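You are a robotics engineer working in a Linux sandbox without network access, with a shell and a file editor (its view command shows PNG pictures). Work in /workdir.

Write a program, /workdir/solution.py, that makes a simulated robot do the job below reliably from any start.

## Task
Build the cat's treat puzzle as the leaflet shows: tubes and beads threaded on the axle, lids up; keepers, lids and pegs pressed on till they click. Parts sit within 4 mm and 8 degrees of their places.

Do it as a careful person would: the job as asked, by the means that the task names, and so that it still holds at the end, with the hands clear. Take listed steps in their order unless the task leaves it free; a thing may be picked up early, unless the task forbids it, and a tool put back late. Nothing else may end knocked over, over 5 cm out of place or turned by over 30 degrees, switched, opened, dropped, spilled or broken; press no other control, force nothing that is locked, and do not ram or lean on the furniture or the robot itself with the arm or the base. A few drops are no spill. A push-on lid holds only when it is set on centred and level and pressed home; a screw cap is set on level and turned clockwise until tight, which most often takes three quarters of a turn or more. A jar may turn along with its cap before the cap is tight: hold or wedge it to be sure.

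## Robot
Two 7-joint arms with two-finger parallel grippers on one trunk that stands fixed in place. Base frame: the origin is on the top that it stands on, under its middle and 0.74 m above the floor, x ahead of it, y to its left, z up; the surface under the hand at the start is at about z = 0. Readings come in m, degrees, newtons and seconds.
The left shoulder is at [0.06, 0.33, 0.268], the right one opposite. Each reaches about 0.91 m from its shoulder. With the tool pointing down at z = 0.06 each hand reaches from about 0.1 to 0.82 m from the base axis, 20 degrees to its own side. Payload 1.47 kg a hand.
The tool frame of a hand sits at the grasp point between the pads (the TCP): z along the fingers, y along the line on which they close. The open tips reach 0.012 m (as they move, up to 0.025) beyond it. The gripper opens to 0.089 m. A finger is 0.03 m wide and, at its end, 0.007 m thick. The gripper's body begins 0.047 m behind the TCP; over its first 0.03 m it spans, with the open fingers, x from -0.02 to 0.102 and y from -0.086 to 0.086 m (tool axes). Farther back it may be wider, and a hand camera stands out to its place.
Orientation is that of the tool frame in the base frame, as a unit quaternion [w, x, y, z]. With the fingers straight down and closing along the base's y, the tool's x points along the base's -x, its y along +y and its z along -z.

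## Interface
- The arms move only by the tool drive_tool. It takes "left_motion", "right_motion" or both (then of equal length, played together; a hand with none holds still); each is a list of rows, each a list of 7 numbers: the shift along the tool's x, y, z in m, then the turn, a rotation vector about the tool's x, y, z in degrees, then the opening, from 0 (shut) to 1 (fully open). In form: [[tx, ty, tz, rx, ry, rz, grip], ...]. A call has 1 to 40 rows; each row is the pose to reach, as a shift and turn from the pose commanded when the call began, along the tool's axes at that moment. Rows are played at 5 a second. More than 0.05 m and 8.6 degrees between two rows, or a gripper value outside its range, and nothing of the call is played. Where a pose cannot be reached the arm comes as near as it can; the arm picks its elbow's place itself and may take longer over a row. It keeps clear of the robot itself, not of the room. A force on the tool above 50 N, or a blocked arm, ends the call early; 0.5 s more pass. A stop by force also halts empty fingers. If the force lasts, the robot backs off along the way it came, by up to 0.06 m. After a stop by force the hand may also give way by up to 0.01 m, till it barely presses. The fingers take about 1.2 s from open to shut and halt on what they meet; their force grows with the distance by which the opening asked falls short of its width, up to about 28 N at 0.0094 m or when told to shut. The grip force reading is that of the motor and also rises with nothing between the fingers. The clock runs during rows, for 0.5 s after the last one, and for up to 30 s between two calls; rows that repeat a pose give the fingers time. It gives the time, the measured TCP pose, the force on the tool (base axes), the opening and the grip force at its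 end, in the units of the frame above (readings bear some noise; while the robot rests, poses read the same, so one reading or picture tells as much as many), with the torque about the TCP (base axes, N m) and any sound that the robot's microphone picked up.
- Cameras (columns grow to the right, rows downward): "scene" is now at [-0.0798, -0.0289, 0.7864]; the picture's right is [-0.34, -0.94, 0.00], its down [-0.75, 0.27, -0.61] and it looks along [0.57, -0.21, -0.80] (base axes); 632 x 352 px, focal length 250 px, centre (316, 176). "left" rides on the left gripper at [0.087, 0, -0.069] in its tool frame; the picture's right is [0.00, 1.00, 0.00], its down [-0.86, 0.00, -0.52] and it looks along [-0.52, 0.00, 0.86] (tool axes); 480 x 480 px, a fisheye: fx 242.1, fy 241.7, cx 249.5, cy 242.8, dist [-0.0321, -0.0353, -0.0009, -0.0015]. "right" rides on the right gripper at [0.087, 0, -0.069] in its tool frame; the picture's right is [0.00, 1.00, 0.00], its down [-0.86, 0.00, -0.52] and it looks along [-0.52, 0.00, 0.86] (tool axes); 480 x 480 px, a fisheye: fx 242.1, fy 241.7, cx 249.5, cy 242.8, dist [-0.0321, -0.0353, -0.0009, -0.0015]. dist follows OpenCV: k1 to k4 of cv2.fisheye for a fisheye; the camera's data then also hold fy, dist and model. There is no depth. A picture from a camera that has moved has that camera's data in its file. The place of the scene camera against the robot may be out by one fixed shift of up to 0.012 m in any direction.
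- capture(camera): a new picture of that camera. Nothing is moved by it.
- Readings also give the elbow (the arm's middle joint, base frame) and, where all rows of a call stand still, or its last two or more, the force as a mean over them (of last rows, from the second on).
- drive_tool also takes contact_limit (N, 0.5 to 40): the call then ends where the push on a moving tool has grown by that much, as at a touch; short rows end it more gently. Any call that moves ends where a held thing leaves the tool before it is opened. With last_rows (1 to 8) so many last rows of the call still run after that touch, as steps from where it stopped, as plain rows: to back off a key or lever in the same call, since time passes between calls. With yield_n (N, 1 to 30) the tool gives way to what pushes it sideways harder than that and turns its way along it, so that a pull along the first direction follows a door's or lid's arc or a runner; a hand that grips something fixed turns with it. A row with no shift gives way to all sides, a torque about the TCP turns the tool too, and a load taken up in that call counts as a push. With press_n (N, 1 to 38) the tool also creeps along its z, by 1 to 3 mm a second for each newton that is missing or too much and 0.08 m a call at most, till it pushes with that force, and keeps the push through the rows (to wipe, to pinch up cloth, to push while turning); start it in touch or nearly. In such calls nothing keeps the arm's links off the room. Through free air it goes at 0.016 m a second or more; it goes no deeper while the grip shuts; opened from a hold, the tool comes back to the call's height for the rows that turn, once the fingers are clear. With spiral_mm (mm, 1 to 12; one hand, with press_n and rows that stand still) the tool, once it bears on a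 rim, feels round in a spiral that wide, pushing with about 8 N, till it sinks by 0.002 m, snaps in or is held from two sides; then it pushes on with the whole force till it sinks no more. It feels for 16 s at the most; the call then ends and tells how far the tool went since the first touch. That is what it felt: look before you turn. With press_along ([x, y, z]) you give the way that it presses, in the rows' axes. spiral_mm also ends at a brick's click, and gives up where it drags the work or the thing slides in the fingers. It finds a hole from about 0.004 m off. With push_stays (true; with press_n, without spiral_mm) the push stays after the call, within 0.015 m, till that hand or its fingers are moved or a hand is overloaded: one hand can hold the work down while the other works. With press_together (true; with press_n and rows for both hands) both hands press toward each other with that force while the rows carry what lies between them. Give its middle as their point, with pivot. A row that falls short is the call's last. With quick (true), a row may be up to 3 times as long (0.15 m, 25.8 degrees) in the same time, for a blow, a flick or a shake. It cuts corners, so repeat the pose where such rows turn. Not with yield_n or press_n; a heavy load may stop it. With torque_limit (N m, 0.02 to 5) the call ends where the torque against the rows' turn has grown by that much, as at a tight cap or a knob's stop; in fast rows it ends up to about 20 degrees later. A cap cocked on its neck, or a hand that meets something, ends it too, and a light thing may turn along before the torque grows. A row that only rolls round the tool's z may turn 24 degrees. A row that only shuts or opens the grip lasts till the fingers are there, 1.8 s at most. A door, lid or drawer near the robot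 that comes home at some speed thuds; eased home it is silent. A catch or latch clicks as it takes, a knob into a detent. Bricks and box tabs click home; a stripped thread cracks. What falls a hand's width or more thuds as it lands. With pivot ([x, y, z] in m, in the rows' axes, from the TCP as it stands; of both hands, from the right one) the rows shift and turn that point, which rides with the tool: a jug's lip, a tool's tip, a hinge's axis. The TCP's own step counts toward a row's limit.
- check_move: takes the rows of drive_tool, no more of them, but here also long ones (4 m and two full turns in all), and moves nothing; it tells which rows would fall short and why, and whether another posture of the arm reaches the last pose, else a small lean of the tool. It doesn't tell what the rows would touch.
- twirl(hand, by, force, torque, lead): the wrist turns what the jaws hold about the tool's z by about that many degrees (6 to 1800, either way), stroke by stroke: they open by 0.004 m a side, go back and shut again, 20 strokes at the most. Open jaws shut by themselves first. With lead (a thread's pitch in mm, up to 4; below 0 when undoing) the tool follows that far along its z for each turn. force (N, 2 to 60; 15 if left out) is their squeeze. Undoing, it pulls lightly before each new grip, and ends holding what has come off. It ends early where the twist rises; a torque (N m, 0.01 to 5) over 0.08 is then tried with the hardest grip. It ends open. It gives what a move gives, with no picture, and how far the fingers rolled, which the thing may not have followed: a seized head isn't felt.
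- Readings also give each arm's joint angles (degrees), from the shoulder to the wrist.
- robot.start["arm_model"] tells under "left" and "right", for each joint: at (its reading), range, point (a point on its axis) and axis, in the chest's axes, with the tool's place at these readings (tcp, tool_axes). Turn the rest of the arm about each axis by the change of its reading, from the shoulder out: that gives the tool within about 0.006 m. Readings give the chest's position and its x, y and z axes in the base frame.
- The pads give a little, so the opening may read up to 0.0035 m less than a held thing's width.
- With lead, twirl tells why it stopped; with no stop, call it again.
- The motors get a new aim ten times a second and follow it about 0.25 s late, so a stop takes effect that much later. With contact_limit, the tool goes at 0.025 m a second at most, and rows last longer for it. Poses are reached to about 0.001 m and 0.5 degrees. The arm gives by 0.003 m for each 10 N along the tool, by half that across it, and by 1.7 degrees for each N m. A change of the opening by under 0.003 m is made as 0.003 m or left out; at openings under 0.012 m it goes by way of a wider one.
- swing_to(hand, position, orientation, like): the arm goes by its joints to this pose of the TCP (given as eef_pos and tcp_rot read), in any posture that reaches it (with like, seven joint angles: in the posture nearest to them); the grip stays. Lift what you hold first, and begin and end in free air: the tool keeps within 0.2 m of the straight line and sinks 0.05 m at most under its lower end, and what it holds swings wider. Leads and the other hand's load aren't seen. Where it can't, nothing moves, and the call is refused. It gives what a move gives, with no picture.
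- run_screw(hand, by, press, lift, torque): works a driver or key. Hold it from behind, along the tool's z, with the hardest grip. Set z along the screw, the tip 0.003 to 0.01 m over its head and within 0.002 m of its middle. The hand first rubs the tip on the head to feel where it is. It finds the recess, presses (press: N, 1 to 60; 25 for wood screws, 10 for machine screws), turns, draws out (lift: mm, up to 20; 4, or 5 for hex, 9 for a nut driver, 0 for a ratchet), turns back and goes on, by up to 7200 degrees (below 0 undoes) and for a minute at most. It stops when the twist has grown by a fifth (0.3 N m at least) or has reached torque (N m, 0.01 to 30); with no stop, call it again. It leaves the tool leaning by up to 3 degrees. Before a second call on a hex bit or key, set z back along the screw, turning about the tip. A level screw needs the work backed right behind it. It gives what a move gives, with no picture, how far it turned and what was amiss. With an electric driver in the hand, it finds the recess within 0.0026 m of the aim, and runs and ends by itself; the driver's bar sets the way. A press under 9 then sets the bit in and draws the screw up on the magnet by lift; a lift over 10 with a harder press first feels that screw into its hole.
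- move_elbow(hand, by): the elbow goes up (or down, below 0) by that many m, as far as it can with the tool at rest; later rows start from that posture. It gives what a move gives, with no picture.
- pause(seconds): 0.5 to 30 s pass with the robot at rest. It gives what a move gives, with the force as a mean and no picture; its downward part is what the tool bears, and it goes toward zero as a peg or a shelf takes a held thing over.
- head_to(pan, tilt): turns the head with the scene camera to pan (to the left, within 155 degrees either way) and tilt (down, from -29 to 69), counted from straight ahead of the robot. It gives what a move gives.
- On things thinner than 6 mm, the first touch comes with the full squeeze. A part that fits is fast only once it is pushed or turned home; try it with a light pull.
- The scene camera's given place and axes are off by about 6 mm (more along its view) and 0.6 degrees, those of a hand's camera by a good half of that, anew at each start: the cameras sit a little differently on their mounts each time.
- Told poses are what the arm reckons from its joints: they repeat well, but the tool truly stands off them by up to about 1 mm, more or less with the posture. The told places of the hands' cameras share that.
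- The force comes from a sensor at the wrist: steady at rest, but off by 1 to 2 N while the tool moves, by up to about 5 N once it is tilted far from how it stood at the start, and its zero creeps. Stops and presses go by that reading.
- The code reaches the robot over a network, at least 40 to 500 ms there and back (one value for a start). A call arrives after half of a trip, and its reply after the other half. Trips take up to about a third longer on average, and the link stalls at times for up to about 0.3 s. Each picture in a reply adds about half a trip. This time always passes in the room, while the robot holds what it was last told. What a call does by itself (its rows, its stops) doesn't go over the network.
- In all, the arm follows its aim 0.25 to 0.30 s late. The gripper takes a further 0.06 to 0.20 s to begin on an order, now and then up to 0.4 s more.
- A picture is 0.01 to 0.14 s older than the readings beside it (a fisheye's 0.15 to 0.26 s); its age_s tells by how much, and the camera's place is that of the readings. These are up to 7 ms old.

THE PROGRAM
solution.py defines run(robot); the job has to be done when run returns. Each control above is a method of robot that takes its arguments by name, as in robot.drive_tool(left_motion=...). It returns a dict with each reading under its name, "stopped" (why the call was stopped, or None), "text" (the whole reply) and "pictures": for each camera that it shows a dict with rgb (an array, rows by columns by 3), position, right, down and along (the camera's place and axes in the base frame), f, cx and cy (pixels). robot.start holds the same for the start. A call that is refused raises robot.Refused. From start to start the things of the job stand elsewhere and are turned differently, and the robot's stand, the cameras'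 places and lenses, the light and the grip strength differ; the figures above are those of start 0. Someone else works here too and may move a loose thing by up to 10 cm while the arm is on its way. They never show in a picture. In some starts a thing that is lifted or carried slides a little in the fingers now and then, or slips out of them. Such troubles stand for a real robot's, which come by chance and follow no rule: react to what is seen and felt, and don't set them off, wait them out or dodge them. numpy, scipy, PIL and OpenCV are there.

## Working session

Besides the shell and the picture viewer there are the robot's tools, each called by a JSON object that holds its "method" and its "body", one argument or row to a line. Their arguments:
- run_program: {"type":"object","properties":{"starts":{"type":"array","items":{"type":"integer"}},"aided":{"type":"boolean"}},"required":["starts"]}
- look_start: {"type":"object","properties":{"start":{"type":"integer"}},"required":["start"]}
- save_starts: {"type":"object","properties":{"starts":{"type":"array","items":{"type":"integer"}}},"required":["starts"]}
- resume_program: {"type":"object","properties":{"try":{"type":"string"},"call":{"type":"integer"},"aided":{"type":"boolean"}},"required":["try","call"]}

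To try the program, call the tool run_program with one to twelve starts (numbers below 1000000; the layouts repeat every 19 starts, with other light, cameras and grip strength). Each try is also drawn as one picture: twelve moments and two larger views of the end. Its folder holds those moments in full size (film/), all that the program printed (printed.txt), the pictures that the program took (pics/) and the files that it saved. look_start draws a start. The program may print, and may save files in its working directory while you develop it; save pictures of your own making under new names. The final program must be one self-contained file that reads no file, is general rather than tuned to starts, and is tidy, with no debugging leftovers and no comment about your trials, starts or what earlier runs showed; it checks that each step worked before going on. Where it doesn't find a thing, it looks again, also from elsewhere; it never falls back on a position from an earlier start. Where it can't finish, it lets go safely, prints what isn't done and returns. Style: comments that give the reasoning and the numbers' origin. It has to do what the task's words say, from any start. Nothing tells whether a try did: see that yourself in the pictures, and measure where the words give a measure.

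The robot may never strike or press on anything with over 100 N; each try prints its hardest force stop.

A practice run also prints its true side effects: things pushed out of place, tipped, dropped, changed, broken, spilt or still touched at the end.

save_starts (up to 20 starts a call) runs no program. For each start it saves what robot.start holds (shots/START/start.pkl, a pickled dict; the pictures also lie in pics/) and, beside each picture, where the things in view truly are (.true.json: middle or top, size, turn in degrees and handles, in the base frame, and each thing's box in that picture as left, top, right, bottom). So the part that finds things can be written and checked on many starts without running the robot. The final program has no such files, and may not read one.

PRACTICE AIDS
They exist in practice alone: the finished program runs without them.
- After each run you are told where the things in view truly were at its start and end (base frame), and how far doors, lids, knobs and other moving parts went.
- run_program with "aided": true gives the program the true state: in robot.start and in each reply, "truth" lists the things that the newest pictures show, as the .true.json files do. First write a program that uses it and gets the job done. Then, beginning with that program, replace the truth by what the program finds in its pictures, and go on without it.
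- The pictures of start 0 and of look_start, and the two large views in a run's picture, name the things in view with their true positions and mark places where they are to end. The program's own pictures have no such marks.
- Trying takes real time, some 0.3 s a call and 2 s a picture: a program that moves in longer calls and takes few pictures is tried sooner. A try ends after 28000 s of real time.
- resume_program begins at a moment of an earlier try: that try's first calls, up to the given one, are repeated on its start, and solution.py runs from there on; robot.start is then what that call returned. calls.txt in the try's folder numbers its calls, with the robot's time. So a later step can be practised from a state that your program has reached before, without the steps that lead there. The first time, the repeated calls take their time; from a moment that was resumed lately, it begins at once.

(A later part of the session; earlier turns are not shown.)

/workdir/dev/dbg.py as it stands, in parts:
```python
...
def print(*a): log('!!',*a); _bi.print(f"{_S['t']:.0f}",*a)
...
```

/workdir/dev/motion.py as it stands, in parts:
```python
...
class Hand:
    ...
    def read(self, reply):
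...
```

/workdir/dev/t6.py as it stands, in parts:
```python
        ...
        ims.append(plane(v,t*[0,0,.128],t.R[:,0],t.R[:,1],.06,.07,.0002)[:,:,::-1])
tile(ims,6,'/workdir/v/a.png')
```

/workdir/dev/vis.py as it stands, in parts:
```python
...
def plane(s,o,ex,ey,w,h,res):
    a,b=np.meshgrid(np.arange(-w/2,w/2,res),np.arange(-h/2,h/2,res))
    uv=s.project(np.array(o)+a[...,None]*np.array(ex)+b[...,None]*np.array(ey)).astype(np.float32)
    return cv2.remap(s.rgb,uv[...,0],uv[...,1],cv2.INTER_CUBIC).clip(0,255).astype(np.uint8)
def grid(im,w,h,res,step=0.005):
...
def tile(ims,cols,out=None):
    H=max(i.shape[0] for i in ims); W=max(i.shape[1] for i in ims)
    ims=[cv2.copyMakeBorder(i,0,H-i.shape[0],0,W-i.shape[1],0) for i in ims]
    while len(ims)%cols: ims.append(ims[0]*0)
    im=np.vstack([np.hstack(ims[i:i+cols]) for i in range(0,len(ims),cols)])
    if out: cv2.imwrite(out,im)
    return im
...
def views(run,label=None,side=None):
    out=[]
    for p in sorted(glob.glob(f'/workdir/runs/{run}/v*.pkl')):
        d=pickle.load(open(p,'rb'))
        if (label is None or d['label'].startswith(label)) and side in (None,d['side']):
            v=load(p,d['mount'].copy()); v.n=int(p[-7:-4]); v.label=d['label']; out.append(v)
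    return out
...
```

```bash
cd /workdir/dev; sed -n 331,640p job.py; cat dbg.py; cat mk.sh ed.py hook.py vis.py
```

```text
        hand = self.right
        start, idle, clicked = hand.pose, hand.force, False
        inward = unit((hand.shoulder - start.p) * (1, 1, 0))
        for _ in range(16):
            push, sunk = hand.force - idle, start.p[2] - hand.pose.p[2]
            if clicked or push[2] > force or sunk > depth or hand.reply["stopped"] and push[2] > 15:
                break
            # Under load the arm gives outwards by 0.4 of what it gives upwards; what is left is steered out.
            astray = 0.6 * (start.p - hand.pose.p) + 0.12 * MM * push
            lean = Rotation.from_matrix(start.R @ hand.pose.R.T).as_rotvec(degrees=True)
            shift = astray * (1, 1, 0) + 0.0022 * (0.35 * inward - Z)
            clicked = hand.steer(Pose(hand.aim.p + shift, turn(lean, 0.6) @ hand.aim.R)).get("heard") == "snap"
        hand.steer(hand.pose)
        return clicked

    def click_home(self, thing, seat, gap, snug):
        """Set the load on its seat and press it till it clicks: in the grip as far as friction holds, then with shut fingers."""
        hand = self.right
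        goal = self.carry_over(seat, gap)
        self.lower(goal, gap, snug)
        clicked = self.press(37, hand.pose.p[2] - goal.p[2] + 0.001)
        self.settle(thing, seat)
        if not clicked:
            hand.grip(0)
            top = tool(thing.pose.p + (thing.part.height + fingertips(0)[0, 2]) * Z, heading(hand.pose))
            hand.move(top.shifted((snug + 0.012) * Z), step=0.01)
            hand.touch(top.shifted(-0.002 * Z), step=0.002)
            clicked = self.press(42, snug + 0.003)
            hand.move(top.shifted(0.04 * Z), step=0.02)
        if not clicked:
            thing.seat = None
            raise Mishap(f"the {thing.part.name} didn't click")

    def settle(self, thing, seat):
        thing.seat, thing.pose = seat, self.base.pose * seat
        self.let_go(self.right, spare=0.014)

    def confirm(self, thing):
        view = self.look(self.right)
        self.check_base(self.right, view)
        pose, match = thing.part.check(view, thing.pose)
        if match < 0.4 or np.linalg.norm(pose.p - thing.pose.p) > 0.004:
            thing.seat, thing.known = None, False
            raise Mishap(f"the {thing.part.name} doesn't sit in its place")

    def pocket_side(self, thing):
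        """+1 if the upright's pocket opens towards its y. Seen from above, the pocket is darker than its back wall."""
        view = self.look(self.right, looking(thing.pose.p + UPRIGHT.height * Z, 0.16, wrap(thing.pose.yaw, 180)))
        pose, match = UPRIGHT.check(view, thing.pose)
        thing.known = match > 0.55
        if not thing.known:
            raise Mishap("the upright is not where it seemed to be")
        thing.pose = pose
        line = np.array([(x, y, 128) for x in range(-3, 4) for y in np.arange(4.5, 8, 0.5)]) * MM
        shade = [darkness(view.sample(view.project(pose * (line * (1, side, 1))))).mean() for side in (1, -1)]
        return 1 if shade[0] > shade[1] else -1

    def fit_upright(self):
        thing = max(self.loose(UPRIGHT), key=lambda thing: thing.pose.p[0])
        self.survey(self.right, np.r_[thing.pose.p[:2], MAT], [thing])
        thing.pose = standing(thing.pose.p, wrap(thing.pose.yaw, 180))
        # It goes in with its y along the base's x, so one with the pocket towards y belongs at the base's -x end.
        end = -self.pocket_side(thing)
        if any(other.seat.p[0] * end > 0 for other in self.placed(UPRIGHT)):
            end, thing.pose = -end, standing(thing.pose.p, thing.pose.yaw + 180)
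        plan = self.approach(self.right, thing, thing.pose.yaw, leeway=90)
        if not plan:
            raise Mishap("the upright is out of reach")
        self.close_on(self.right, thing, plan[0])
        seat = standing(SOCKET * (end, 1, 1), -90)
        self.lower(self.carry_over(seat, 0.026), 0.026, 0.003)
        self.settle(thing, seat)
        self.confirm(thing)

    def fit_keeper(self, end):
        thing = self.loose(KEEPER)[0]
        self.take(self.right, thing, 90)
        self.click_home(thing, standing(SOCKET * (end, 1, 0) + 0.1363 * Z), 0.007, 0.004)

    def fit_lid(self, part):
        thing = min(self.loose(LID), key=lambda thing: np.linalg.norm(thing.pose.p - self.right.shoulder))
        self.take(self.right, thing, 90, pitches=(0,))
        under = self.placed(part)[0]
        self.click_home(thing, standing(under.seat.p + 0.078 * Z), 0.012, 0.008)

    def fit_peg(self, stud):
        thing = self.loose(PEG)[0]
        self.take(self.right, thing, 0)
        self.click_home(thing, standing(stud, -90), 0.01, 0.0085)

    def fit_cup(self):
        thing = self.loose(CUP)[0]
        self.take(self.right, thing, 0)
        seat = standing(RING, -90)
        self.lower(self.carry_over(seat, 0.007), 0.007, 0.003)
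        self.settle(thing, seat)
        self.confirm(thing)

    # ------------------------------------------------------------ threading

    def axle_tip(self):
        """A frame at the axle's free end, x pointing back along it."""
        return self.axle.pose * Pose((0.1175, 0, 0), turn(Z, 180))

    def sight_axle(self, *tubes):
        """Measure the axle, and the tubes that stand at it, from both sides."""
        at = self.axle_tip().p
        views = [self.look(self.right, looking(at + self.bench.R @ (-0.015, side, 0), 0.2, self.bench.yaw)) for side in (0.02, -0.08)]
        for thing in tubes:
            pose, match = refine(thing.part.patches, views, thing.pose, (4, 4, 0, 0, 0, 6), reaches=(9, 4, 2))
            thing.known = match > 0.5
            thing.pose = pose if thing.known else thing.pose
        pose, match = refine(AXLE.patches, views, self.axle.pose, (3, 4, 6, 0, 1, 1), self.axle_tip(), reaches=(12, 6, 3, 2))
        if match < 0.4:
            raise Mishap("the axle's tip is not to be seen")
        self.axle.pose = pose
        if self.left.load:
            self.left.in_hand = self.left.pose.inverse() * pose

    def present_axle(self):
        """The left hand holds the axle by its last 24 mm, rising by a degree to a tip just above the standing tubes' bores."""
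        line = self.bench * Pose(HUB + 0.0012 * Z, turn(Y, 0.9)) * Pose((0.1175, 0, 0), turn(Z, 180))
        if not self.left.load:
            self.take(self.left, self.axle, 0, leeway=90)
            self.left.move(self.left.pose.shifted(0.03 * Z), step=0.008)
            self.travel(self.left, self.holding(self.left, line))
        self.sight_axle()
        self.left.move(self.holding(self.left, line), step=0.003)

    def thread(self, thing, bore, length, free):
        """Push the right hand's load on until free of the axle shows behind it. bore: its bore's middle and x axis."""
        hand, tip = self.right, self.axle_tip()
        way, rise = tip.R[:, 0], tip.R[2, 0]

        def at(depth, offset=(0, 0)):
            """The hand's pose with the load's front this far on."""
            middle = tip * (depth - length / 2, *offset)
            middle[2] = max(tip.p[2] + offset[1] + rise * max(depth - length / 2, 0), bore.p[2] + 0.0003)
            return self.holding(hand, standing(middle, tip.yaw) * bore.inverse())
        self.travel(hand, at(-0.018))
        self.check_load(hand, self.look(hand))
        hand.move(at(-0.011), step=0.003)
        hand.move(at(-0.004), step=0.003)
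        idle = hand.force
        # Pressing and sliding at once would drag the tip along, so each try is a straight peck.
        for offset in FEEL * 0.0018:
            hand.steer(at(-0.003, offset))
            for depth in (0.002, 0.0045, 0.007):
                hand.steer(at(depth, offset))
                blocked = (idle - hand.force) @ way > 3
                if blocked:
                    hand.steer(at(-0.003, offset))
                    break
            if not blocked:
                break
        else:
            raise Mishap(f"the {thing.part.name} doesn't go on the axle")
        for depth in np.linspace(0.007, length + free, int((length + free) / 0.008) + 1)[1:]:
            push = tip.R.T @ (hand.force - idle)
            if push[0] < -10:
                break
            offset = offset + 0.25 * MM * push[1:]
            hand.steer(at(depth, offset))
        hand.steer(hand.pose)
        self.let_go(hand, spare=0.012)
        self.threaded.append(thing)
        front = (tip.inverse() * (thing.pose * bore.p))[0] + length / 2
        for ahead in self.threaded[-2::-1]:
            size = BEAD.height if ahead.part is BEAD else 0.056
            middle = (tip.inverse() * (ahead.pose * (HUB if size > 0.02 else BEAD.height / 2 * Z)))[0]
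            ahead.pose = ahead.pose.shifted(max(0, front + size / 2 - middle) * self.bench.R[:, 0])
            front = max(front + size, middle + size / 2)
        if thing.part is not BEAD:
            thing.pose = standing([*thing.pose.p[:2], TOP], tip.yaw)

    def stand_ready(self, hand, thing):
        """Stand a tube on the bench, in line with the axle and 22 mm short of its tip."""
        ready = self.bench * Pose((-0.05, 0, 0))
        if not thing.known or np.linalg.norm(thing.pose.p - ready.p) > 0.015:
            self.bring(hand, thing, ready, (0, -15, -30, -40))

    def thread_tube(self, part, free):
        thing = self.loose(part)[0]
        self.stand_ready(self.right, thing)
        self.sight_axle(thing)
        self.take(self.right, thing, self.bench.yaw, (-20,), 90)
        self.right.move(self.right.pose.shifted(0.002 * Z))
        self.thread(thing, Pose(HUB), 0.056, free)

    def thread_bead(self):
        """Taken with the hand leaning by 45 degrees one way and held leaning the other way, its bore lies level."""
        thing = self.loose(BEAD)[0]
        self.sight_axle(self.threaded[-1])
        self.take(self.right, thing, 0)
        self.thread(thing, Pose(BEAD.height / 2 * Z, turn(Z, 180) @ ALONG_X), BEAD.height, 0.026)

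    def advance_axle(self):
        """Push the axle 33 mm further through its parts, to make room for the last tube."""
        self.bench = self.bench * Pose((-0.033, 0, 0))
        self.left.move(self.left.pose.shifted(-0.033 * self.bench.R[:, 0]), step=0.003)

    def centre_axle(self):
        """The parts take 206 of the axle's 235 mm: push it through until 14.5 mm stand out at either end."""
        hand = self.left
        self.sight_axle(self.threaded[-1], self.threaded[2])
        tip = self.axle_tip()
        by = (0.0145 + 0.103 - (tip.inverse() * self.threaded[2].pose.p)[0]) * self.bench.R[:, 0]
        start, hand.load = hand.pose, None
        hand.grip(0.02)
        hand.move(start.shifted(by), step=0.004)
        hand.grip(0)
        hand.move(start, step=0.003)
        self.axle.pose = self.axle.pose.shifted(-by)
        hand.grip(0.03)
        hand.move(start.shifted(0.01 * self.bench.R[:, 0]), start.shifted(0.01 * self.bench.R[:, 0] + 0.1 * Z), step=0.02)
        self.travel(hand, hand.rest)

    def hang_axle(self):
        hand, green = self.right, self.threaded[2]
        riders = [thing for thing in self.threaded if thing is not green] + [self.axle]
        self.sight_axle(*self.threaded[::2])
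        green.pose = standing(green.pose.p, self.axle_tip().yaw)
        self.take(hand, green, self.bench.yaw, (0,), 90)
        foot = SOCKET[1] * Y + (AXLE_HEIGHT - 0.0005) * Z - HUB
        off_centre = (green.pose.inverse() * self.axle.pose.p)[0]
        goal = self.carry_over(Pose(foot - off_centre * X), 0.024, riders)
        self.lower(goal, 0.024, 0.004)
        self.axle.seat = Pose(foot + HUB)
        for thing, (part, place) in zip(self.threaded, TRAIN):
            thing.seat = Pose(foot + place * 0.075 * X)
            if part is BEAD:
                thing.seat = Pose(thing.seat.p + HUB - BEAD.height / 2 * X, ALONG_X)
        self.put_base(self.base.pose)
        self.let_go(hand)
        self.confirm(green)

    def space_tube(self, part, place):
        hand, thing = self.right, self.placed(part)[0]
        view = self.look(hand, looking(thing.pose.p + HUB - 0.06 * self.base.pose.R[:, 1], 0.2, self.base.pose.yaw - 90))
        self.check_base(hand, view)
        pose, match = refine(part.patches, [view], thing.pose, (4, 0.5, 0.5, 3, 0, 0), self.base.pose * Pose(thing.seat.p + HUB))
        thing.seat.p[0] = (self.base.pose.inverse() * (pose * HUB))[0]
        thing.pose = self.base.pose * thing.seat
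        by = place * TUBE_PITCH - thing.seat.p[0]
        if abs(by) > 0.0012:
            grasp = tool(thing.pose.p + 0.075 * Z, self.base.pose.yaw)
            hand.opening = 0.058
            self.travel(hand, grasp.shifted(0.06 * Z))
            self.close_on(hand, thing, grasp)
            hand.steer(hand.aim.shifted(by * self.base.pose.R[:, 0]))
            self.settle(thing, Pose(thing.seat.p + by * X))

    # ------------------------------------------------------------ the leaflet's steps

    def attempt(self, step, *args):
        for _ in range(4):
            try:
                return step(*args)
            except Mishap as mishap:
                print(f"{step.__name__}: {mishap}")
                self.recover()
        raise Unfinished(step.__name__)

    def recover(self):
        hand = self.right
        if hand.load:
            hand.move(hand.pose.shifted(0.04 * Z), step=0.01)
            self.set_down(hand, hand.load.taken_from)

    def build(self):
        self.left.swing(self.left.rest)
        self.right.swing(self.right.rest)
        self.attempt(self.calibrate, self.right)
        self.attempt(self.survey, self.right, RIGHT_SIDE, self.kit[:len(RIGHT_KIT)])
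        self.attempt(self.calibrate, self.left)
        self.attempt(self.survey, self.left, LEFT_SIDE, self.kit[len(RIGHT_KIT):])
        self.attempt(self.lay_out_bench)
        for _ in range(2):
            self.attempt(self.fit_upright)
        self.attempt(self.stand_ready, self.left, self.loose(PURPLE)[0])
        self.attempt(self.present_axle)
        for part in PURPLE, GREEN:
            self.attempt(self.thread_tube, part, 0.045)
            self.attempt(self.thread_bead)
        self.attempt(self.advance_axle)
        self.attempt(self.thread_tube, ORANGE, 0.003)
        self.attempt(self.centre_axle)
        self.attempt(self.hang_axle)
        for part, place in (ORANGE, -1), (PURPLE, 1), (GREEN, 0):
            self.attempt(self.space_tube, part, place)
        for end in (-1, 1):
            self.attempt(self.fit_keeper, end)
        for part in ORANGE, GREEN, PURPLE:
            self.attempt(self.fit_lid, part)
        for stud in STUDS:
            self.attempt(self.fit_peg, stud)
        self.attempt(self.fit_cup)


def run(robot):
    job = Job(robot)
    try:
        job.build()
    except Unfinished as step:
        print("Not done:", step)
    for hand in job.left, job.right:
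        job.travel(hand, hand.rest)


import pickle, sys as _sys, traceback as _tb, base64 as _b64, builtins as _bi
np.set_printoptions(precision=1,suppress=True,linewidth=250)
_log=open('log.txt','w',buffering=1); _S={'calls':0,'pics':0,'t':0,'truth':None,'att':0,'job':None}; _known={}
def log(*a): _bi.print(f"{_S['t']:6.0f} c{_S['calls']}",*a,file=_log)
def print(*a): log('!!',*a); _bi.print(f"{_S['t']:.0f}",*a)
def _who(k=2): return '<'.join(f.name for f in _tb.extract_stack()[::-1] if f.name[0] not in '_<' and f.name not in('attempt','build','run','look','log') and f.filename==_who.__code__.co_filename)[:60]
def _watch(truth):
    if truth: _S['truth']=truth
    for t in truth or []:
        c=np.r_[t['centre'],t['tilt']/1000]; K=_known.setdefault(t['name'],[])
        if not any(np.linalg.norm(c-k)<0.0025 for k in K):
            if _S['pics']>14: log(f"      truth {t['name']} {t['centre']} yaw {t['yaw']} tilt {t['tilt']}")
            K.append(c)
class _Robot:
    def __init__(s,r): s.r=r; s.start=dict(r.start); s.Refused=r.Refused
    def __getattr__(s,n):
        def _call(**k):
            rep=getattr(s.r,n)(**k); _S['calls']+=1; _S['t']=rep.get('time',_S['t'])
            if n in('move_elbow','swing_to'): log('  ',n,k.get('hand'),k.get('by'),np.round(rep[k['hand']+'_joint angles']))
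            if rep.get('stopped') or rep.get('heard'): log('   STOP' if rep.get('stopped') else '   HEARD',(rep.get('stopped') or '')[:70],rep.get('heard'),_who())
            return rep
        return _call
def _picture(h):
    r=h.robot.capture(camera=h.side); pic=r['pictures'][h.side]; _S['pics']+=1; j=_S['job']; label=_who()
    pickle.dump({'pic':pic,'truth':r.get('truth'),'side':h.side,'mount':h.mount.copy(),'label':label,'state':{'p':h.pose.p,'R':h.pose.R,'w':h.width},
       'things':[(t.part.name,t.pose.p,t.pose.R,t.known) for t in [j.base]+j.kit]},open(f"v{_S['pics']:03d}.pkl",'wb'))
    log(f"  pic {_S['pics']} {h.side[0]} {label}"); _watch(r.get('truth'))
    v=View(pic,h.mount); v.screens.append((hand_shape(h.width),h.pose,())); return v
Hand.picture=_picture
_KEY={'upright':'upright','keeper':'axle keeper','lid':'tube lid','peg':'maze peg','bead':'spacer bead','cup':'paw cup','axle':'axle','base':'cat puzzle base','green tube':'green treat tube','orange tube':'orange treat tube','purple tube':'purple treat tube'}
def _err(part,pose):
    T=[t for t in _S['truth'] or [] if t['name']==_KEY[part.name]]
    if not T: return ''
    c=pose*((0,0,0) if part is AXLE else (0,0,part.height/2)); t=min(T,key=lambda t:np.linalg.norm(t['centre']-c))
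    return 'vs truth '+str(np.r_[(c-t['centre'])*1000,wrap(pose.yaw-t['yaw']+(90 if part is UPRIGHT else 0),180) if part.period else 0])
_PARTS=[BASE,UPRIGHT,KEEPER,LID,PEG,BEAD,CUP,ORANGE,GREEN,PURPLE,AXLE]
_refine=refine
def refine(patches,views,pose,*a,**k):
    q,m=_refine(patches,views,pose,*a,**k); f=_sys._getframe(1).f_code.co_name
    if f not in('find','<listcomp>','<genexpr>'):
        part=[p for p in _PARTS if p.patches is patches]
        if part:
            part=part[0]; log('    fit',f,part.name,'d',(q.p-pose.p)*1000,Rotation.from_matrix(q.R@pose.R.T).as_rotvec(degrees=True),f'm {m:.2f}',_err(part,q),*(['tip',q*(.1175,0,0)*1000] if part is AXLE else []))
    return q,m
def _wrap(cls,name,after):
    f=getattr(cls,name)
    def _g(s,*a,**k):
        r=f(s,*a,**k); after(s,r,*a); return r
    _g.__name__=name; setattr(cls,name,_g)
_wrap(Rod,'check',lambda s,r,*a:log('    rod',f'm {r[1]:.2f}',_err(AXLE,r[0])))
_wrap(Hand,'steer',lambda s,r,*a:log('     steer',s.pose.p*1000,'lag',(s.aim.p-s.pose.p)*1000,'F',s.force,'M',np.array(r[s.side+'_moment'])*10,*(['FL',np.array(r['left_wrist_force'])] if _S['job'].left.load else [])))
_wrap(Hand,'touch',lambda s,r,*a:log(f'    touch {_who()[:22]} short {r*1000:.1f}',s.pose.p*1000,'F',s.force))
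_wrap(Hand,'grip',lambda s,r,*a:log(f'    grip {a[0]:.3f} w {s.width}','F',s.force,'J',np.round(s.reply[s.side+'_joint angles']).astype(int)))
_wrap(Job,'calibrate',lambda s,r,h:log(' CAL',h.side,h.mount*1000,_err(BASE,s.base.pose)))
_wrap(Job,'lay_out_bench',lambda s,r:log(' BENCH',s.bench.p*1000,s.easel_end))
_wrap(Job,'pocket_side',lambda s,r,t:log(' pocket',r,t.pose.yaw))
def _load(s,h,v):
    before=h.load.pose; _check_load(s,h,v); q,m=_refine(h.load.part.patches,[v],h.load.pose,(0.5,1.5,4,0,1,0),standing(h.pose.p,heading(h.pose)))
    log('    load',h.load.part.name,'slid',(h.load.pose.p-before.p)*1000,'refit',(q.p-h.load.pose.p)*1000,f'm {m:.2f}',_err(h.load.part,h.load.pose))
_check_load=Job.check_load; Job.check_load=_load
def _found(s,r,views,around,radius,count): log('    find',s.name,*[f'{m:.2f} {_err(s,p)[9:] or p.p*1000}' for p,m in r if m>0.4])
_wrap(Part,'find',_found); _wrap(Rod,'find',_found)
def _state(j):
    P=lambda p:p and (p.p.tolist(),p.R.tolist())
    return {'att':_S['att'],'things':[(P(t.pose),t.known,P(t.seat)) for t in [j.base]+j.kit],'threaded':[j.kit.index(t) for t in j.threaded],'bench':P(j.bench),'easel':float(j.easel_end),
      'hands':[(h.mount.tolist(),h.load and j.kit.index(h.load),P(h.in_hand),float(h.opening),h.load is not None) for h in(j.left,j.right)],'start':{k:j.left.robot.start[k] for k in('arm_model','chest position')}}
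def _restore(j,d):
    P=lambda p:p and Pose(*p)
    for t,(p,k,s) in zip([j.base]+j.kit,d['things']): t.pose,t.known,t.seat=P(p),k,P(s)
    j.threaded=[j.kit[i] for i in d['threaded']]; j.bench=P(d['bench']); j.easel_end=d['easel']
    for h,(m,l,ih,o,has) in zip((j.left,j.right),d['hands']): h.mount[:]=m; h.load=j.kit[l] if has else None; h.in_hand=P(ih); h.opening=o
_attempt=Job.attempt
def _att(j,step,*a):
    _S['att']+=1
    if RESUME and _S['att']<RESUME['att']: return
    if RESUME and _S['att']==RESUME['att']: _restore(j,RESUME); Hand.swing=_swing
    if _S['att']==HOOK_AT: hook(j)
    if _S['att']==STOP_AT: raise Unfinished('stop')
    log('STEP',_S['att'],step.__name__,*[getattr(x,'name',getattr(x,'side','')) for x in a]); pickle.dump(_state(j),open(f"ck{_S['att']:02d}_c{_S['calls']}.pkl",'wb'))
    return _attempt(j,step,*a)
Job.attempt=_att
_init=Job.__init__; _swing=Hand.swing
def _jinit(j,robot): _S['job']=j; _init(j,robot)
Job.__init__=_jinit
_run=run
def run(robot):
    r=_Robot(robot)
    if RESUME: r.start.update(RESUME['start']); Hand.swing=lambda *a:None; _S['pics']=300
    try: _run(r)
    except Exception: print(_tb.format_exc()[-900:])
    print('end',_S['calls'],'calls',_S['pics'],'pics')
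RESUME=None; HOOK_AT=STOP_AT=0
#!/bin/bash
# mk.sh [extra files]: dev build
cd /workdir/dev; cat core.py parts.py motion.py job.py dbg.py "$@" > ../solution.py; python -m py_compile ../solution.py && python -m pyflakes ../solution.py 2>/dev/null | head; wc -l ../solution.py
def sub(f,a,b,n=1):
    s=open('/workdir/dev/'+f).read(); assert s.count(a)>=1,(f,a); open('/workdir/dev/'+f,'w').write(s.replace(a,b) if n==0 else s.replace(a,b,n))
def between(f,a,b,new):
    s=open('/workdir/dev/'+f).read(); i=s.index(a); j=s.index(b,i); open('/workdir/dev/'+f,'w').write(s[:i]+new+s[j:])
HOOK_AT=6
def hook(j):
    h=j.right
    j.travel(h,tool([0.47,-0.25,0.26],0,45)); j.look(h); h.move(tool([0.40,-0.17,0.22],0,35)); j.look(h); h.move(tool([0.5,-0.3,0.28],0,0))
import pickle,time,glob,json
exec(open('/workdir/dev/core.py').read()); exec(open('/workdir/dev/parts.py').read()); exec(open('/workdir/dev/motion.py').read())
np.set_printoptions(precision=4,suppress=True,linewidth=170)
def load(p,cal=None):
    d=pickle.load(open(p,'rb')); v=View(d['pic'],np.zeros(6) if cal is None else cal); v.state=d.get('state'); v.truth=d.get('truth'); v.d=d
    if v.state: v.hand=Pose(v.state['p'],v.state['R']); v.screens=[(hand_shape(v.state["w"]),v.hand,())]
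    return v
def plane(s,o,ex,ey,w,h,res):
    a,b=np.meshgrid(np.arange(-w/2,w/2,res),np.arange(-h/2,h/2,res))
    uv=s.project(np.array(o)+a[...,None]*np.array(ex)+b[...,None]*np.array(ey)).astype(np.float32)
    return cv2.remap(s.rgb,uv[...,0],uv[...,1],cv2.INTER_CUBIC).clip(0,255).astype(np.uint8)
def grid(im,w,h,res,step=0.005):
    im=im[:,:,::-1].copy(); o=im.copy()
    for k in range(-int(w/2/step),int(w/2/step)+1):
        x=int(round((k*step+w/2)/res)); cv2.line(o,(x,0),(x,im.shape[0]),(255,255,0) if k else (0,0,255),1)
        if k%2==0:
            for q in(im,o): cv2.putText(q,str(int(round(k*step*1000))),(x+2,12),0,0.4,(0,0,255),1)
    for k in range(-int(h/2/step),int(h/2/step)+1):
        y=int(round((k*step+h/2)/res)); cv2.line(o,(0,y),(im.shape[1],y),(255,255,0) if k else (0,0,255),1)
        if k%2==0:
            for q in(im,o): cv2.putText(q,str(int(round(k*step*1000))),(2,y-2),0,0.4,(0,0,255),1)
    return cv2.addWeighted(im,0.7,o,0.3,0)
def tile(ims,cols,out=None):
    H=max(i.shape[0] for i in ims); W=max(i.shape[1] for i in ims)
    ims=[cv2.copyMakeBorder(i,0,H-i.shape[0],0,W-i.shape[1],0) for i in ims]
    while len(ims)%cols: ims.append(ims[0]*0)
    im=np.vstack([np.hstack(ims[i:i+cols]) for i in range(0,len(ims),cols)])
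    if out: cv2.imwrite(out,im)
    return im
def overlay(v,items,size=600,edges=3,margin=12,label='',full=False):
    px=np.vstack([p.outline(v,q)[1] for p,q in items]+[np.zeros((0,2))])
    if len(px)==0 or full: px=np.array([[0,0],[479,479]]); margin=0
    lo,hi=px.min(0)-margin,px.max(0)+margin; c=(lo+hi)/2; s=size/max(hi-lo)
    M=np.array([[s,0,size/2-s*c[0]],[0,s,size/2-s*c[1]]])
    im=cv2.warpAffine(v.rgb,M,(size,size),flags=cv2.INTER_CUBIC).clip(0,255).astype(np.uint8)[:,:,::-1].copy()
    T=lambda u:tuple(np.round((u*s+M[:,2])*8).astype(int))
    for p,q in items:
        for u in p.outline(v,q)[1]: cv2.circle(im,T(u),10,(255,0,255),-1,cv2.LINE_AA,3)
        if edges:
            for u in p.edges(v,q,edges)[1]: cv2.circle(im,T(u),8,(0,255,0),-1,cv2.LINE_AA,3)
    cv2.putText(im,label,(5,18),0,0.5,(0,255,255),2)
    return im
def views(run,label=None,side=None):
    out=[]
    for p in sorted(glob.glob(f'/workdir/runs/{run}/v*.pkl')):
        d=pickle.load(open(p,'rb'))
        if (label is None or d['label'].startswith(label)) and side in (None,d['side']):
            v=load(p,d['mount'].copy()); v.n=int(p[-7:-4]); v.label=d['label']; out.append(v)
    return out
def true(v,name): return [standing([*t['centre'][:2],t['foot_top_z'][0]],t['yaw']) for t in v.truth if name in t['name']]

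def tp(t):
    n=t['name']
    if n=='axle': return standing(t['centre'],wrap(t['yaw'],180))
    return standing([*t['centre'][:2],t['foot_top_z'][0]],t['yaw']-(90 if n=='upright' else 0))
KEY={'upright':'upright','keeper':'axle keeper','lid':'tube lid','peg':'maze peg','bead':'spacer bead','cup':'paw cup','axle':'axle','base':'cat puzzle base','green tube':'green treat tube','orange tube':'orange treat tube','purple tube':'purple treat tube'}
def err(truth,part,pose):
    T=[tp(t) for t in truth if t['name']==KEY[part.name]]
    if not T: return None
    t=min(T,key=lambda t:np.linalg.norm(t.p-pose.p))
    return np.r_[(pose.p-t.p)*1000,wrap(pose.yaw-t.yaw,180) if part.period else 0].round(1)
```

```bash
cd /workdir; ls runs | tail -20; ls v | tail -30; ls runs/011_start5 | head -100; tail -60 runs/011_start5/log.txt | cut -c1-220
```

```text
002_start1
003_start0
004_start0
005_start0
006_start0
008_start1
009_start1
009_start2
009_start3
010_start1
010_start4
010_start7
011_start14
011_start15
011_start18
011_start5
a.png
b.png
m.png
calls.txt
ck01_c2.pkl
ck02_c14.pkl
ck03_c18.pkl
ck04_c32.pkl
ck05_c36.pkl
ck06_c44.pkl
ck07_c60.pkl
ck08_c158.pkl
ck09_c168.pkl
ck10_c181.pkl
ck11_c220.pkl
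film
film.png
log.txt
pics
printed.txt
solution.py
v001.pkl
v002.pkl
v003.pkl
v004.pkl
v005.pkl
v006.pkl
v007.pkl
v008.pkl
v009.pkl
v010.pkl
v011.pkl
v012.pkl
v013.pkl
v014.pkl
v015.pkl
v016.pkl
v017.pkl
v018.pkl
v019.pkl
v020.pkl
v021.pkl
v022.pkl
v023.pkl
v024.pkl
v025.pkl
v026.pkl
v027.pkl
v028.pkl
v029.pkl
v030.pkl
v031.pkl
v032.pkl
v033.pkl
v034.pkl
v035.pkl
v036.pkl
v037.pkl
v038.pkl
v039.pkl
v040.pkl
v041.pkl
v042.pkl
v043.pkl
v044.pkl
v045.pkl
v046.pkl
v047.pkl
v048.pkl
v049.pkl
   382 c193       truth purple treat tube [0.342, 0.145, 0.044] yaw 100.0 tilt 0
   382 c193     fit check_load purple tube d [ 1.9 -8.3  4.7] [-7.9 -1.4 -0. ] m 0.31 vs truth [ 1.2 -3.6  4.5 -0. ]
   382 c193     fit check_load purple tube d [ 2.  -8.3  9.8] [-7.5 -1.3  0. ] m 0.28 vs truth [ 1.2 -3.9  4.6 -0. ]
   382 c193     fit check_load purple tube d [  2.2 -12.3  -2.2] [-10.   -1.8  -0. ] m 0.25 vs truth [  1.1  -6.1 -12.7  -0. ]
   382 c193     fit check_load purple tube d [  2.5 -13.9   1.2] [-10.8  -1.9  -0. ] m 0.28 vs truth [  1.4  -7.1 -14.4  -0. ]
   382 c193     fit check_load purple tube d [  2.7 -14.2   6.1] [-10.7  -1.9  -0. ] m 0.26 vs truth [  1.6  -7.4 -14.5  -0. ]
   382 c193     fit check_load purple tube d [  2.9 -15.7   6. ] [-11.5  -2.   -0. ] m 0.27 vs truth [  1.6  -8.3 -19.7  -0. ]
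   382 c193     fit check_load purple tube d [  3.  -16.4   8.5] [-11.7  -2.1  -0. ] m 0.25 vs truth [  1.7  -8.9 -22.2  -0. ]
   382 c193     fit check_load purple tube d [  2.8 -17.5   3. ] [-11.1  -2.   -0. ] m 0.23 vs truth [  1.6 -10.4 -32.6  -0. ]
   382 c193     load purple tube slid [0. 0. 0.] refit [ 2.  -8.3  4.7] m 0.30 vs truth [ 0.3 -1.4  0.2 -0. ]
   386 c196      steer [340.  159.4  57.2] lag [-0.8 -0.2 -0.4] F [-1.9 -0.1  0.7] M [-0.1 -2.8 -1. ] FL [-0.6 -0.1  0.2]
   387 c197      steer [340.  161.9  56.4] lag [-1.7  2.3  0.4] F [-0.8 -4.   0.8] M [ 0.3 -2.5 -0.9] FL [-2.   3.6 -0.3]
   389 c198      steer [339.3 159.8  56.8] lag [-0.1 -0.6  0. ] F [-1.4  0.1  0.7] M [-0.3 -2.3 -0.6] FL [-0.9 -0.6  0.3]
   390 c199      steer [338.1 159.1  56.6] lag [-0.7 -0.2  0.2] F [-1.4  0.1  0.6] M [-0.3 -2.1 -0.7] FL [-1.  -0.5  0.3]
   391 c200      steer [338.2 161.8  56.5] lag [-1.6  2.   0.3] F [-0.5 -3.9  0.7] M [ 0.4 -2.  -1. ] FL [-1.6  3.8  0.2]
   393 c201      steer [337.6 159.3  57.1] lag [-0.2 -0.4 -0.3] F [-1.5  0.   0.4] M [-0.2 -2.2 -0.8] FL [-0.3 -0.1 -0.1]
   394 c202      steer [338.6 158.9  58. ] lag [-0.3  0.2  0.4] F [-1.3  0.   0.2] M [-0.2 -2.  -0.7] FL [-0.2 -0.2 -0.1]
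   396 c203      steer [337.8 164.   58.4] lag [-0.4  0.  -0. ] F [-1.2  0.4  0.8] M [-0.3 -2.3 -0.8] FL [-0.7 -0.7 -0.5]
   397 c204      steer [337.8 166.   58.1] lag [-0.8  0.5  0.3] F [-1.   0.   0.4] M [-0.1 -2.  -0.7] FL [-0.6 -0.6 -0.5]
   398 c205      steer [337.4 169.2  58.9] lag [-0.8 -0.3 -0.5] F [-1.4 -0.1  0. ] M [ 0.1 -2.2 -0.8] FL [-0.4 -0.3 -0.1]
   399 c206      steer [335.7 176.7  58.1] lag [-0.4 -0.   0. ] F [-1.5  0.   0.6] M [-0.1 -2.6 -1. ] FL [-0.8 -0.5 -0.3]
   401 c207      steer [334.5 184.6  57.8] lag [-0.4 -0.2  0.2] F [-1.   0.3  0.4] M [-0.5 -2.  -0.7] FL [-0.8 -0.5 -0.4]
   402 c208      steer [333.  192.1  57.8] lag [-0.   0.1  0.1] F [-1.3  0.   0.3] M [ 0.1 -2.4 -0.8] FL [-0.9 -0.4 -0.5]
   404 c209      steer [332.6 200.3  58.3] lag [-0.8 -0.4 -0.7] F [-1.6  0.   0.2] M [-0.2 -2.4 -0.8] FL [-0.7 -0.2  0.1]
   405 c210      steer [331.3 207.5  57.6] lag [-0.8  0.1 -0.3] F [-1.7  0.2  0.3] M [-0.5 -2.7 -0.9] FL [-0.7 -0.2 -0.2]
   406 c211      steer [330.  215.1  57.3] lag [-0.8  0.2 -0.3] F [-1.6  0.1  0.4] M [-0.4 -2.5 -0.8] FL [-0.8 -0.3 -0.1]
   408 c212      steer [328.7 223.5  57.4] lag [-0.8 -0.4 -0.6] F [-1.6  0.   0.4] M [-0.3 -2.6 -0.9] FL [-0.7 -0.2 -0.1]
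   409 c213      steer [327.3 231.2  56.9] lag [-0.7 -0.4 -0.4] F [-1.6  0.1  0.2] M [-0.4 -2.5 -0.8] FL [-0.6 -0.4  0.1]
   411 c214      steer [326.  238.6  57.1] lag [-0.6 -0.1 -0.6] F [-1.6  0.   0.4] M [-0.4 -2.4 -0.9] FL [-0.6 -0.4  0.3]
   412 c215      steer [324.9 246.7  57.3] lag [-0.8 -0.4 -0.8] F [-1.6  0.2 -0.4] M [-0.7 -2.2 -0.6] FL [-0.3 -0.2  0.4]
   414 c216      steer [323.5 254.1  56.9] lag [-0.7 -0.1 -0.4] F [-1.9  0.   0. ] M [-0.6 -2.5 -0.7] FL [ 0.  -0.4  0.5]
   415 c217      steer [322.  261.9  56.7] lag [-0.5 -0.2 -0.2] F [-1.9 -0.2 -0.3] M [-0.3 -2.9 -0.9] FL [-0.4 -0.1  0.6]
   416 c218      steer [322.  262.4  56.5] lag [ 0.  -0.5  0.2] F [-2.3  0.4 -0.7] M [-2.2 -2.5  1. ] FL [ 0.5 -0.2  0.6]
   418 c219     grip 0.052 w 0.0514 F [-1.5  0.5  0.8] J [ 68  37  -4 100  27  29 -57]
   420 c220 STEP 11 thread_bead
   422 c222   pic 42 r sight_axle<thread_bead
   422 c222       truth purple treat tube [0.323, 0.26, 0.044] yaw 100.0 tilt 0
   424 c224   pic 43 r sight_axle<thread_bead
   424 c224     fit sight_axle purple tube d [ 0.1 -2.7  0. ] [ 0.   0.  -0.5] m 0.66 vs truth [-0.2 -0.9  0.  -0.6]
   424 c224     fit sight_axle axle d [ 0.2  0.4 -1.8] [ 0.6  0.1 -0.1] m 0.32 vs truth [ 0.2  1.3 -0.4 -0.2] tip [334.1 189.5  63. ]
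   424 c224 !! thread_bead: the axle's tip is not to be seen
   427 c226   pic 44 r sight_axle<thread_bead
   429 c228   pic 45 r sight_axle<thread_bead
   429 c228     fit sight_axle purple tube d [ 0.6 -1.5  0. ] [ 0.   0.  -0.1] m 0.60 vs truth [ 0.4 -1.5  0.  -0.7]
   429 c228     fit sight_axle axle d [ 0.6  0.4 -1.5] [ 0.9  0.2 -0.1] m 0.31 vs truth [ 0.6  1.3 -0.1 -0.2] tip [334.6 189.5  62.5]
   429 c228 !! thread_bead: the axle's tip is not to be seen
   432 c230   pic 46 r sight_axle<thread_bead
   434 c232   pic 47 r sight_axle<thread_bead
   434 c232       truth purple treat tube [0.323, 0.257, 0.044] yaw 100.0 tilt 0
   434 c232     fit sight_axle purple tube d [-0.2 -1.3  0. ] [0.  0.  0.8] m 0.65 vs truth [ 0.2 -0.7  0.   0.1]
   434 c232     fit sight_axle axle d [ 0.1  0.6 -1.6] [ 1.1  0.2 -0.1] m 0.32 vs truth [ 0.1  1.4 -0.1 -0.2] tip [334.1 189.6  62.1]
   434 c232 !! thread_bead: the axle's tip is not to be seen
   436 c234   pic 48 r sight_axle<thread_bead
   439 c236   pic 49 r sight_axle<thread_bead
   439 c236     fit sight_axle purple tube d [ 0.2 -0.6  0. ] [0.  0.  0.1] m 0.65 vs truth [ 0.4 -0.4  0.   0.2]
   439 c236     fit sight_axle axle d [ 0.4  0.6 -1.6] [ 1.1  0.2 -0.2] m 0.31 vs truth [ 0.4  1.4 -0.1 -0.3] tip [334.1 189.6  62. ]
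   439 c236 !! thread_bead: the axle's tip is not to be seen
   439 c236 !! Not done: thread_bead
   444 c237    HEARD  thud drive<move<travel
   449 c238 !! end 238 calls 49 pics
```

View /workdir/start0/pics/000_scene.png

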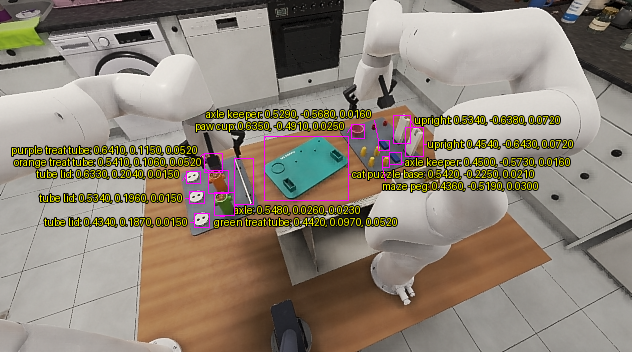

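```bash
cd /workdir/dev; cat > t20.py <<'E'
exec(open('vis.py').read())
ims=[]
for r in ('011_start5','011_start14','011_start15','011_start18'):
    for v in views(r,'hook')[:2]:
        im=v.rgb.astype(np.uint8)[:,:,::-1].copy(); cv2.putText(im,r+' '+str(v.n),(5,20),0,0.6,(0,255,255),2); ims.append(im)
tile(ims,4,'/workdir/v/a.png')
E
python t20.py
```

```text
(no output)
```

View /workdir/v/a.png

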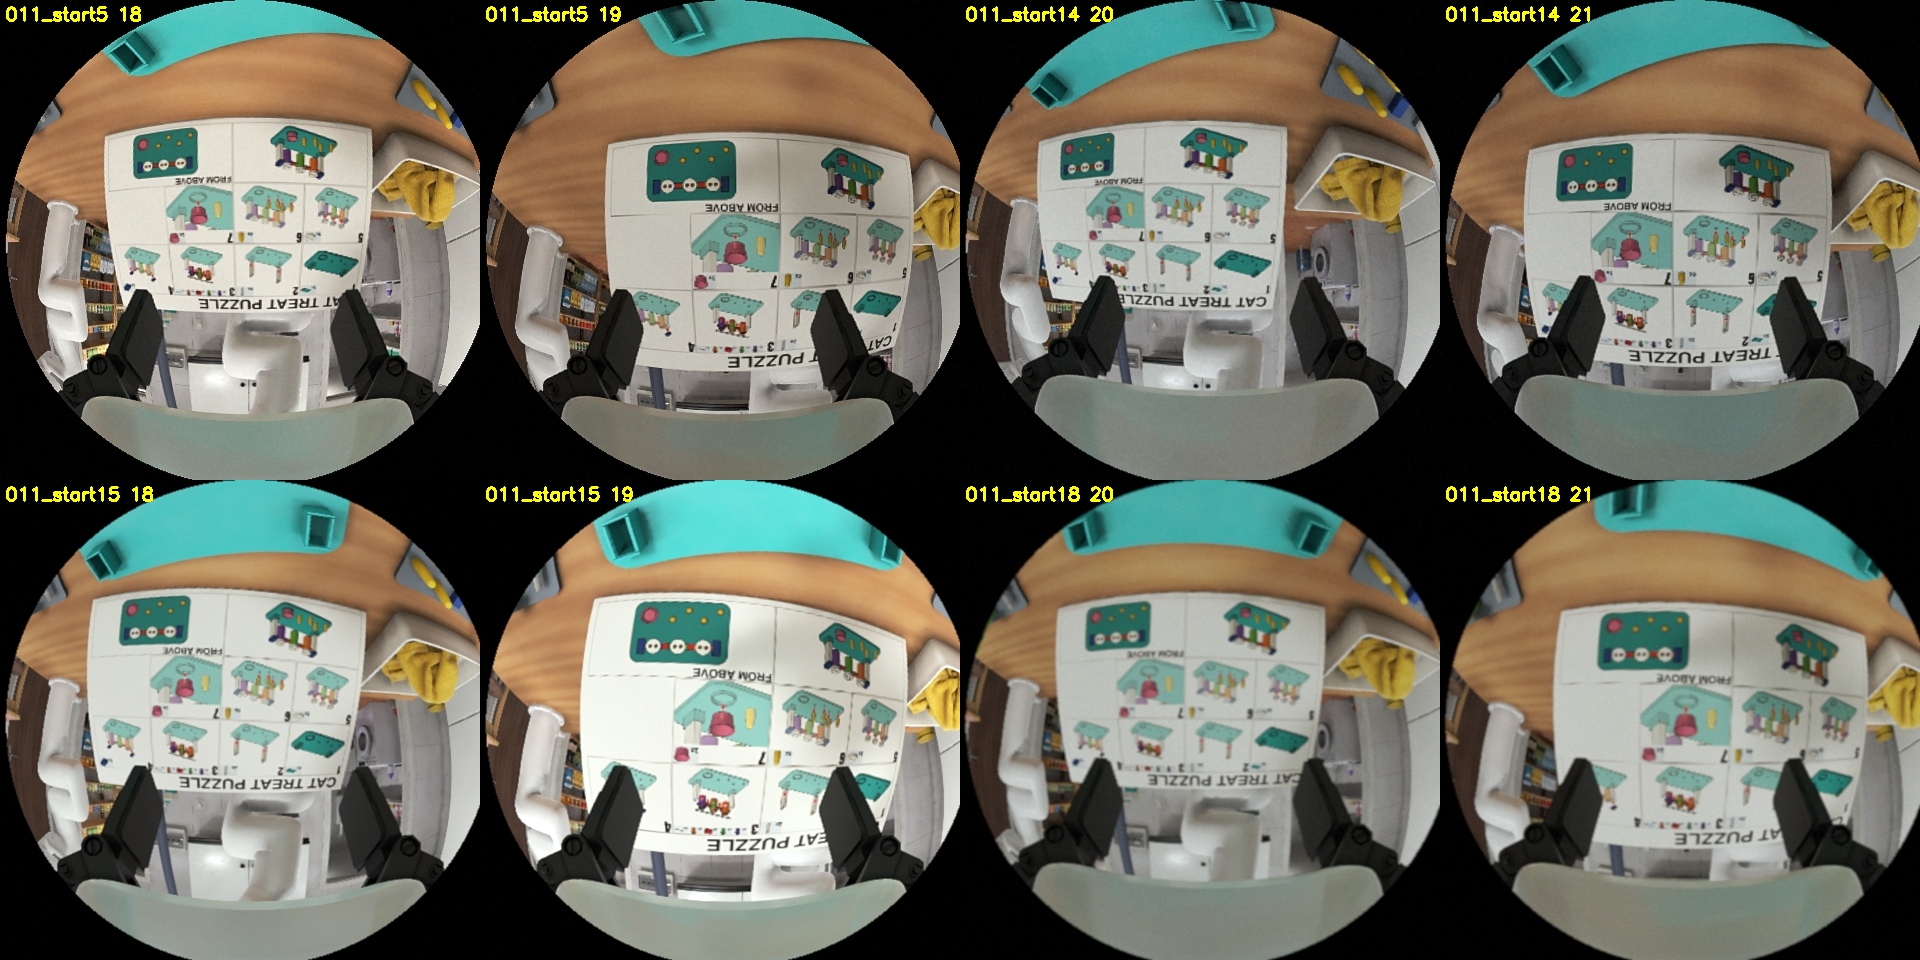

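```bash
cd /workdir/dev; cat > t21.py <<'E'
exec(open('vis.py').read())
ims=[]
for r in ('011_start5','011_start14','011_start15','011_start18'):
    V=[v for v in views(r,None,'right')]
    m=V[7].mount
    v=V[5]; v.mount=m
    im=plane(v,v.hand*np.array([-0.015,0,0]),v.hand.R[:,1],-v.hand.R[:,2],0.16,0.1,0.0002)
    im=grid((255*(im/255.)**0.6).astype(np.uint8),0.16,0.1,0.0002,0.01); ims.append(im); print(r,m*1000,v.state['w'],v.label)
tile(ims,2,'/workdir/v/a.png')
E
python t21.py; grep -h "CAL" ../runs/0{09,10,11}*/log.txt
```

```text
011_start5 [ 1.629  -0.4825  2.4579 -0.1218  2.0536  0.9174] 0.0888 calibrate
011_start14 [ 0.8934  6.0908 -1.633   2.8066 -0.5871 -2.3746] 0.0888 calibrate
011_start15 [-0.6954  1.0305  8.4262 -0.1768 -0.2843 -3.2695] 0.0888 calibrate
011_start18 [ 1.0509  3.2595  3.4343 -7.6058  0.3803  0.5488] 0.0888 calibrate
    33 c14  CAL right [ 1.5 -1.4 -3.8 -0.4  1.   0.4] vs truth [ 0.1  0.  -0.5 -0.1]
    30 c14  CAL right [-0.5  3.4 -5.7  2.  -5.2  1.9] vs truth [-1.   0.6 -0.5  0.3]
    72 c36  CAL left [-0.4 -0.5  1.6 -7.7  2.1  2.3] vs truth [-1.5 -0.1 -0.5  0.4]
    36 c14  CAL right [-2.2  1.5 -3.7 -3.8 -2.5 -1.1] vs truth [ 0.5 -0.6 -0.5  0.5]
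    30 c14  CAL right [ 0.9  6.1 -1.6  2.8 -0.6 -2.4] vs truth [-1.3  0.6 -0.5  0.1]
    71 c35  CAL left [ 3.8  0.2  0.1 -6.9  0.8 -3.7] vs truth [ 0.6  1.4 -0.5  0.1]
    31 c14  CAL right [-0.7  1.   8.4 -0.2 -0.3 -3.3] vs truth [-0.1  0.9 -0.5  0.1]
    72 c32  CAL left [-2.1  4.4  8.1  0.1 -2.3  0.1] vs truth [-0.5  1.6 -0.5  0.3]
    34 c14  CAL right [ 1.1  3.3  3.4 -7.6  0.4  0.5] vs truth [-0.2 -0.5 -0.5  0.4]
    82 c36  CAL left [ 1.6 -1.  -4.6  1.2 -0.9 -1.2] vs truth [ 1.1 -1.1 -0.5  0.6]
    30 c14  CAL right [ 1.6 -0.5  2.5 -0.1  2.1  0.9] vs truth [ 0.1 -0.3 -0.5 -0.1]
    68 c32  CAL left [ 2.5  0.1  1.8 -0.4  1.7 -5. ] vs truth [ 1.1 -0.8 -0.5  0.1]grep: ../runs/009*/log.txt: No such file or directory
```

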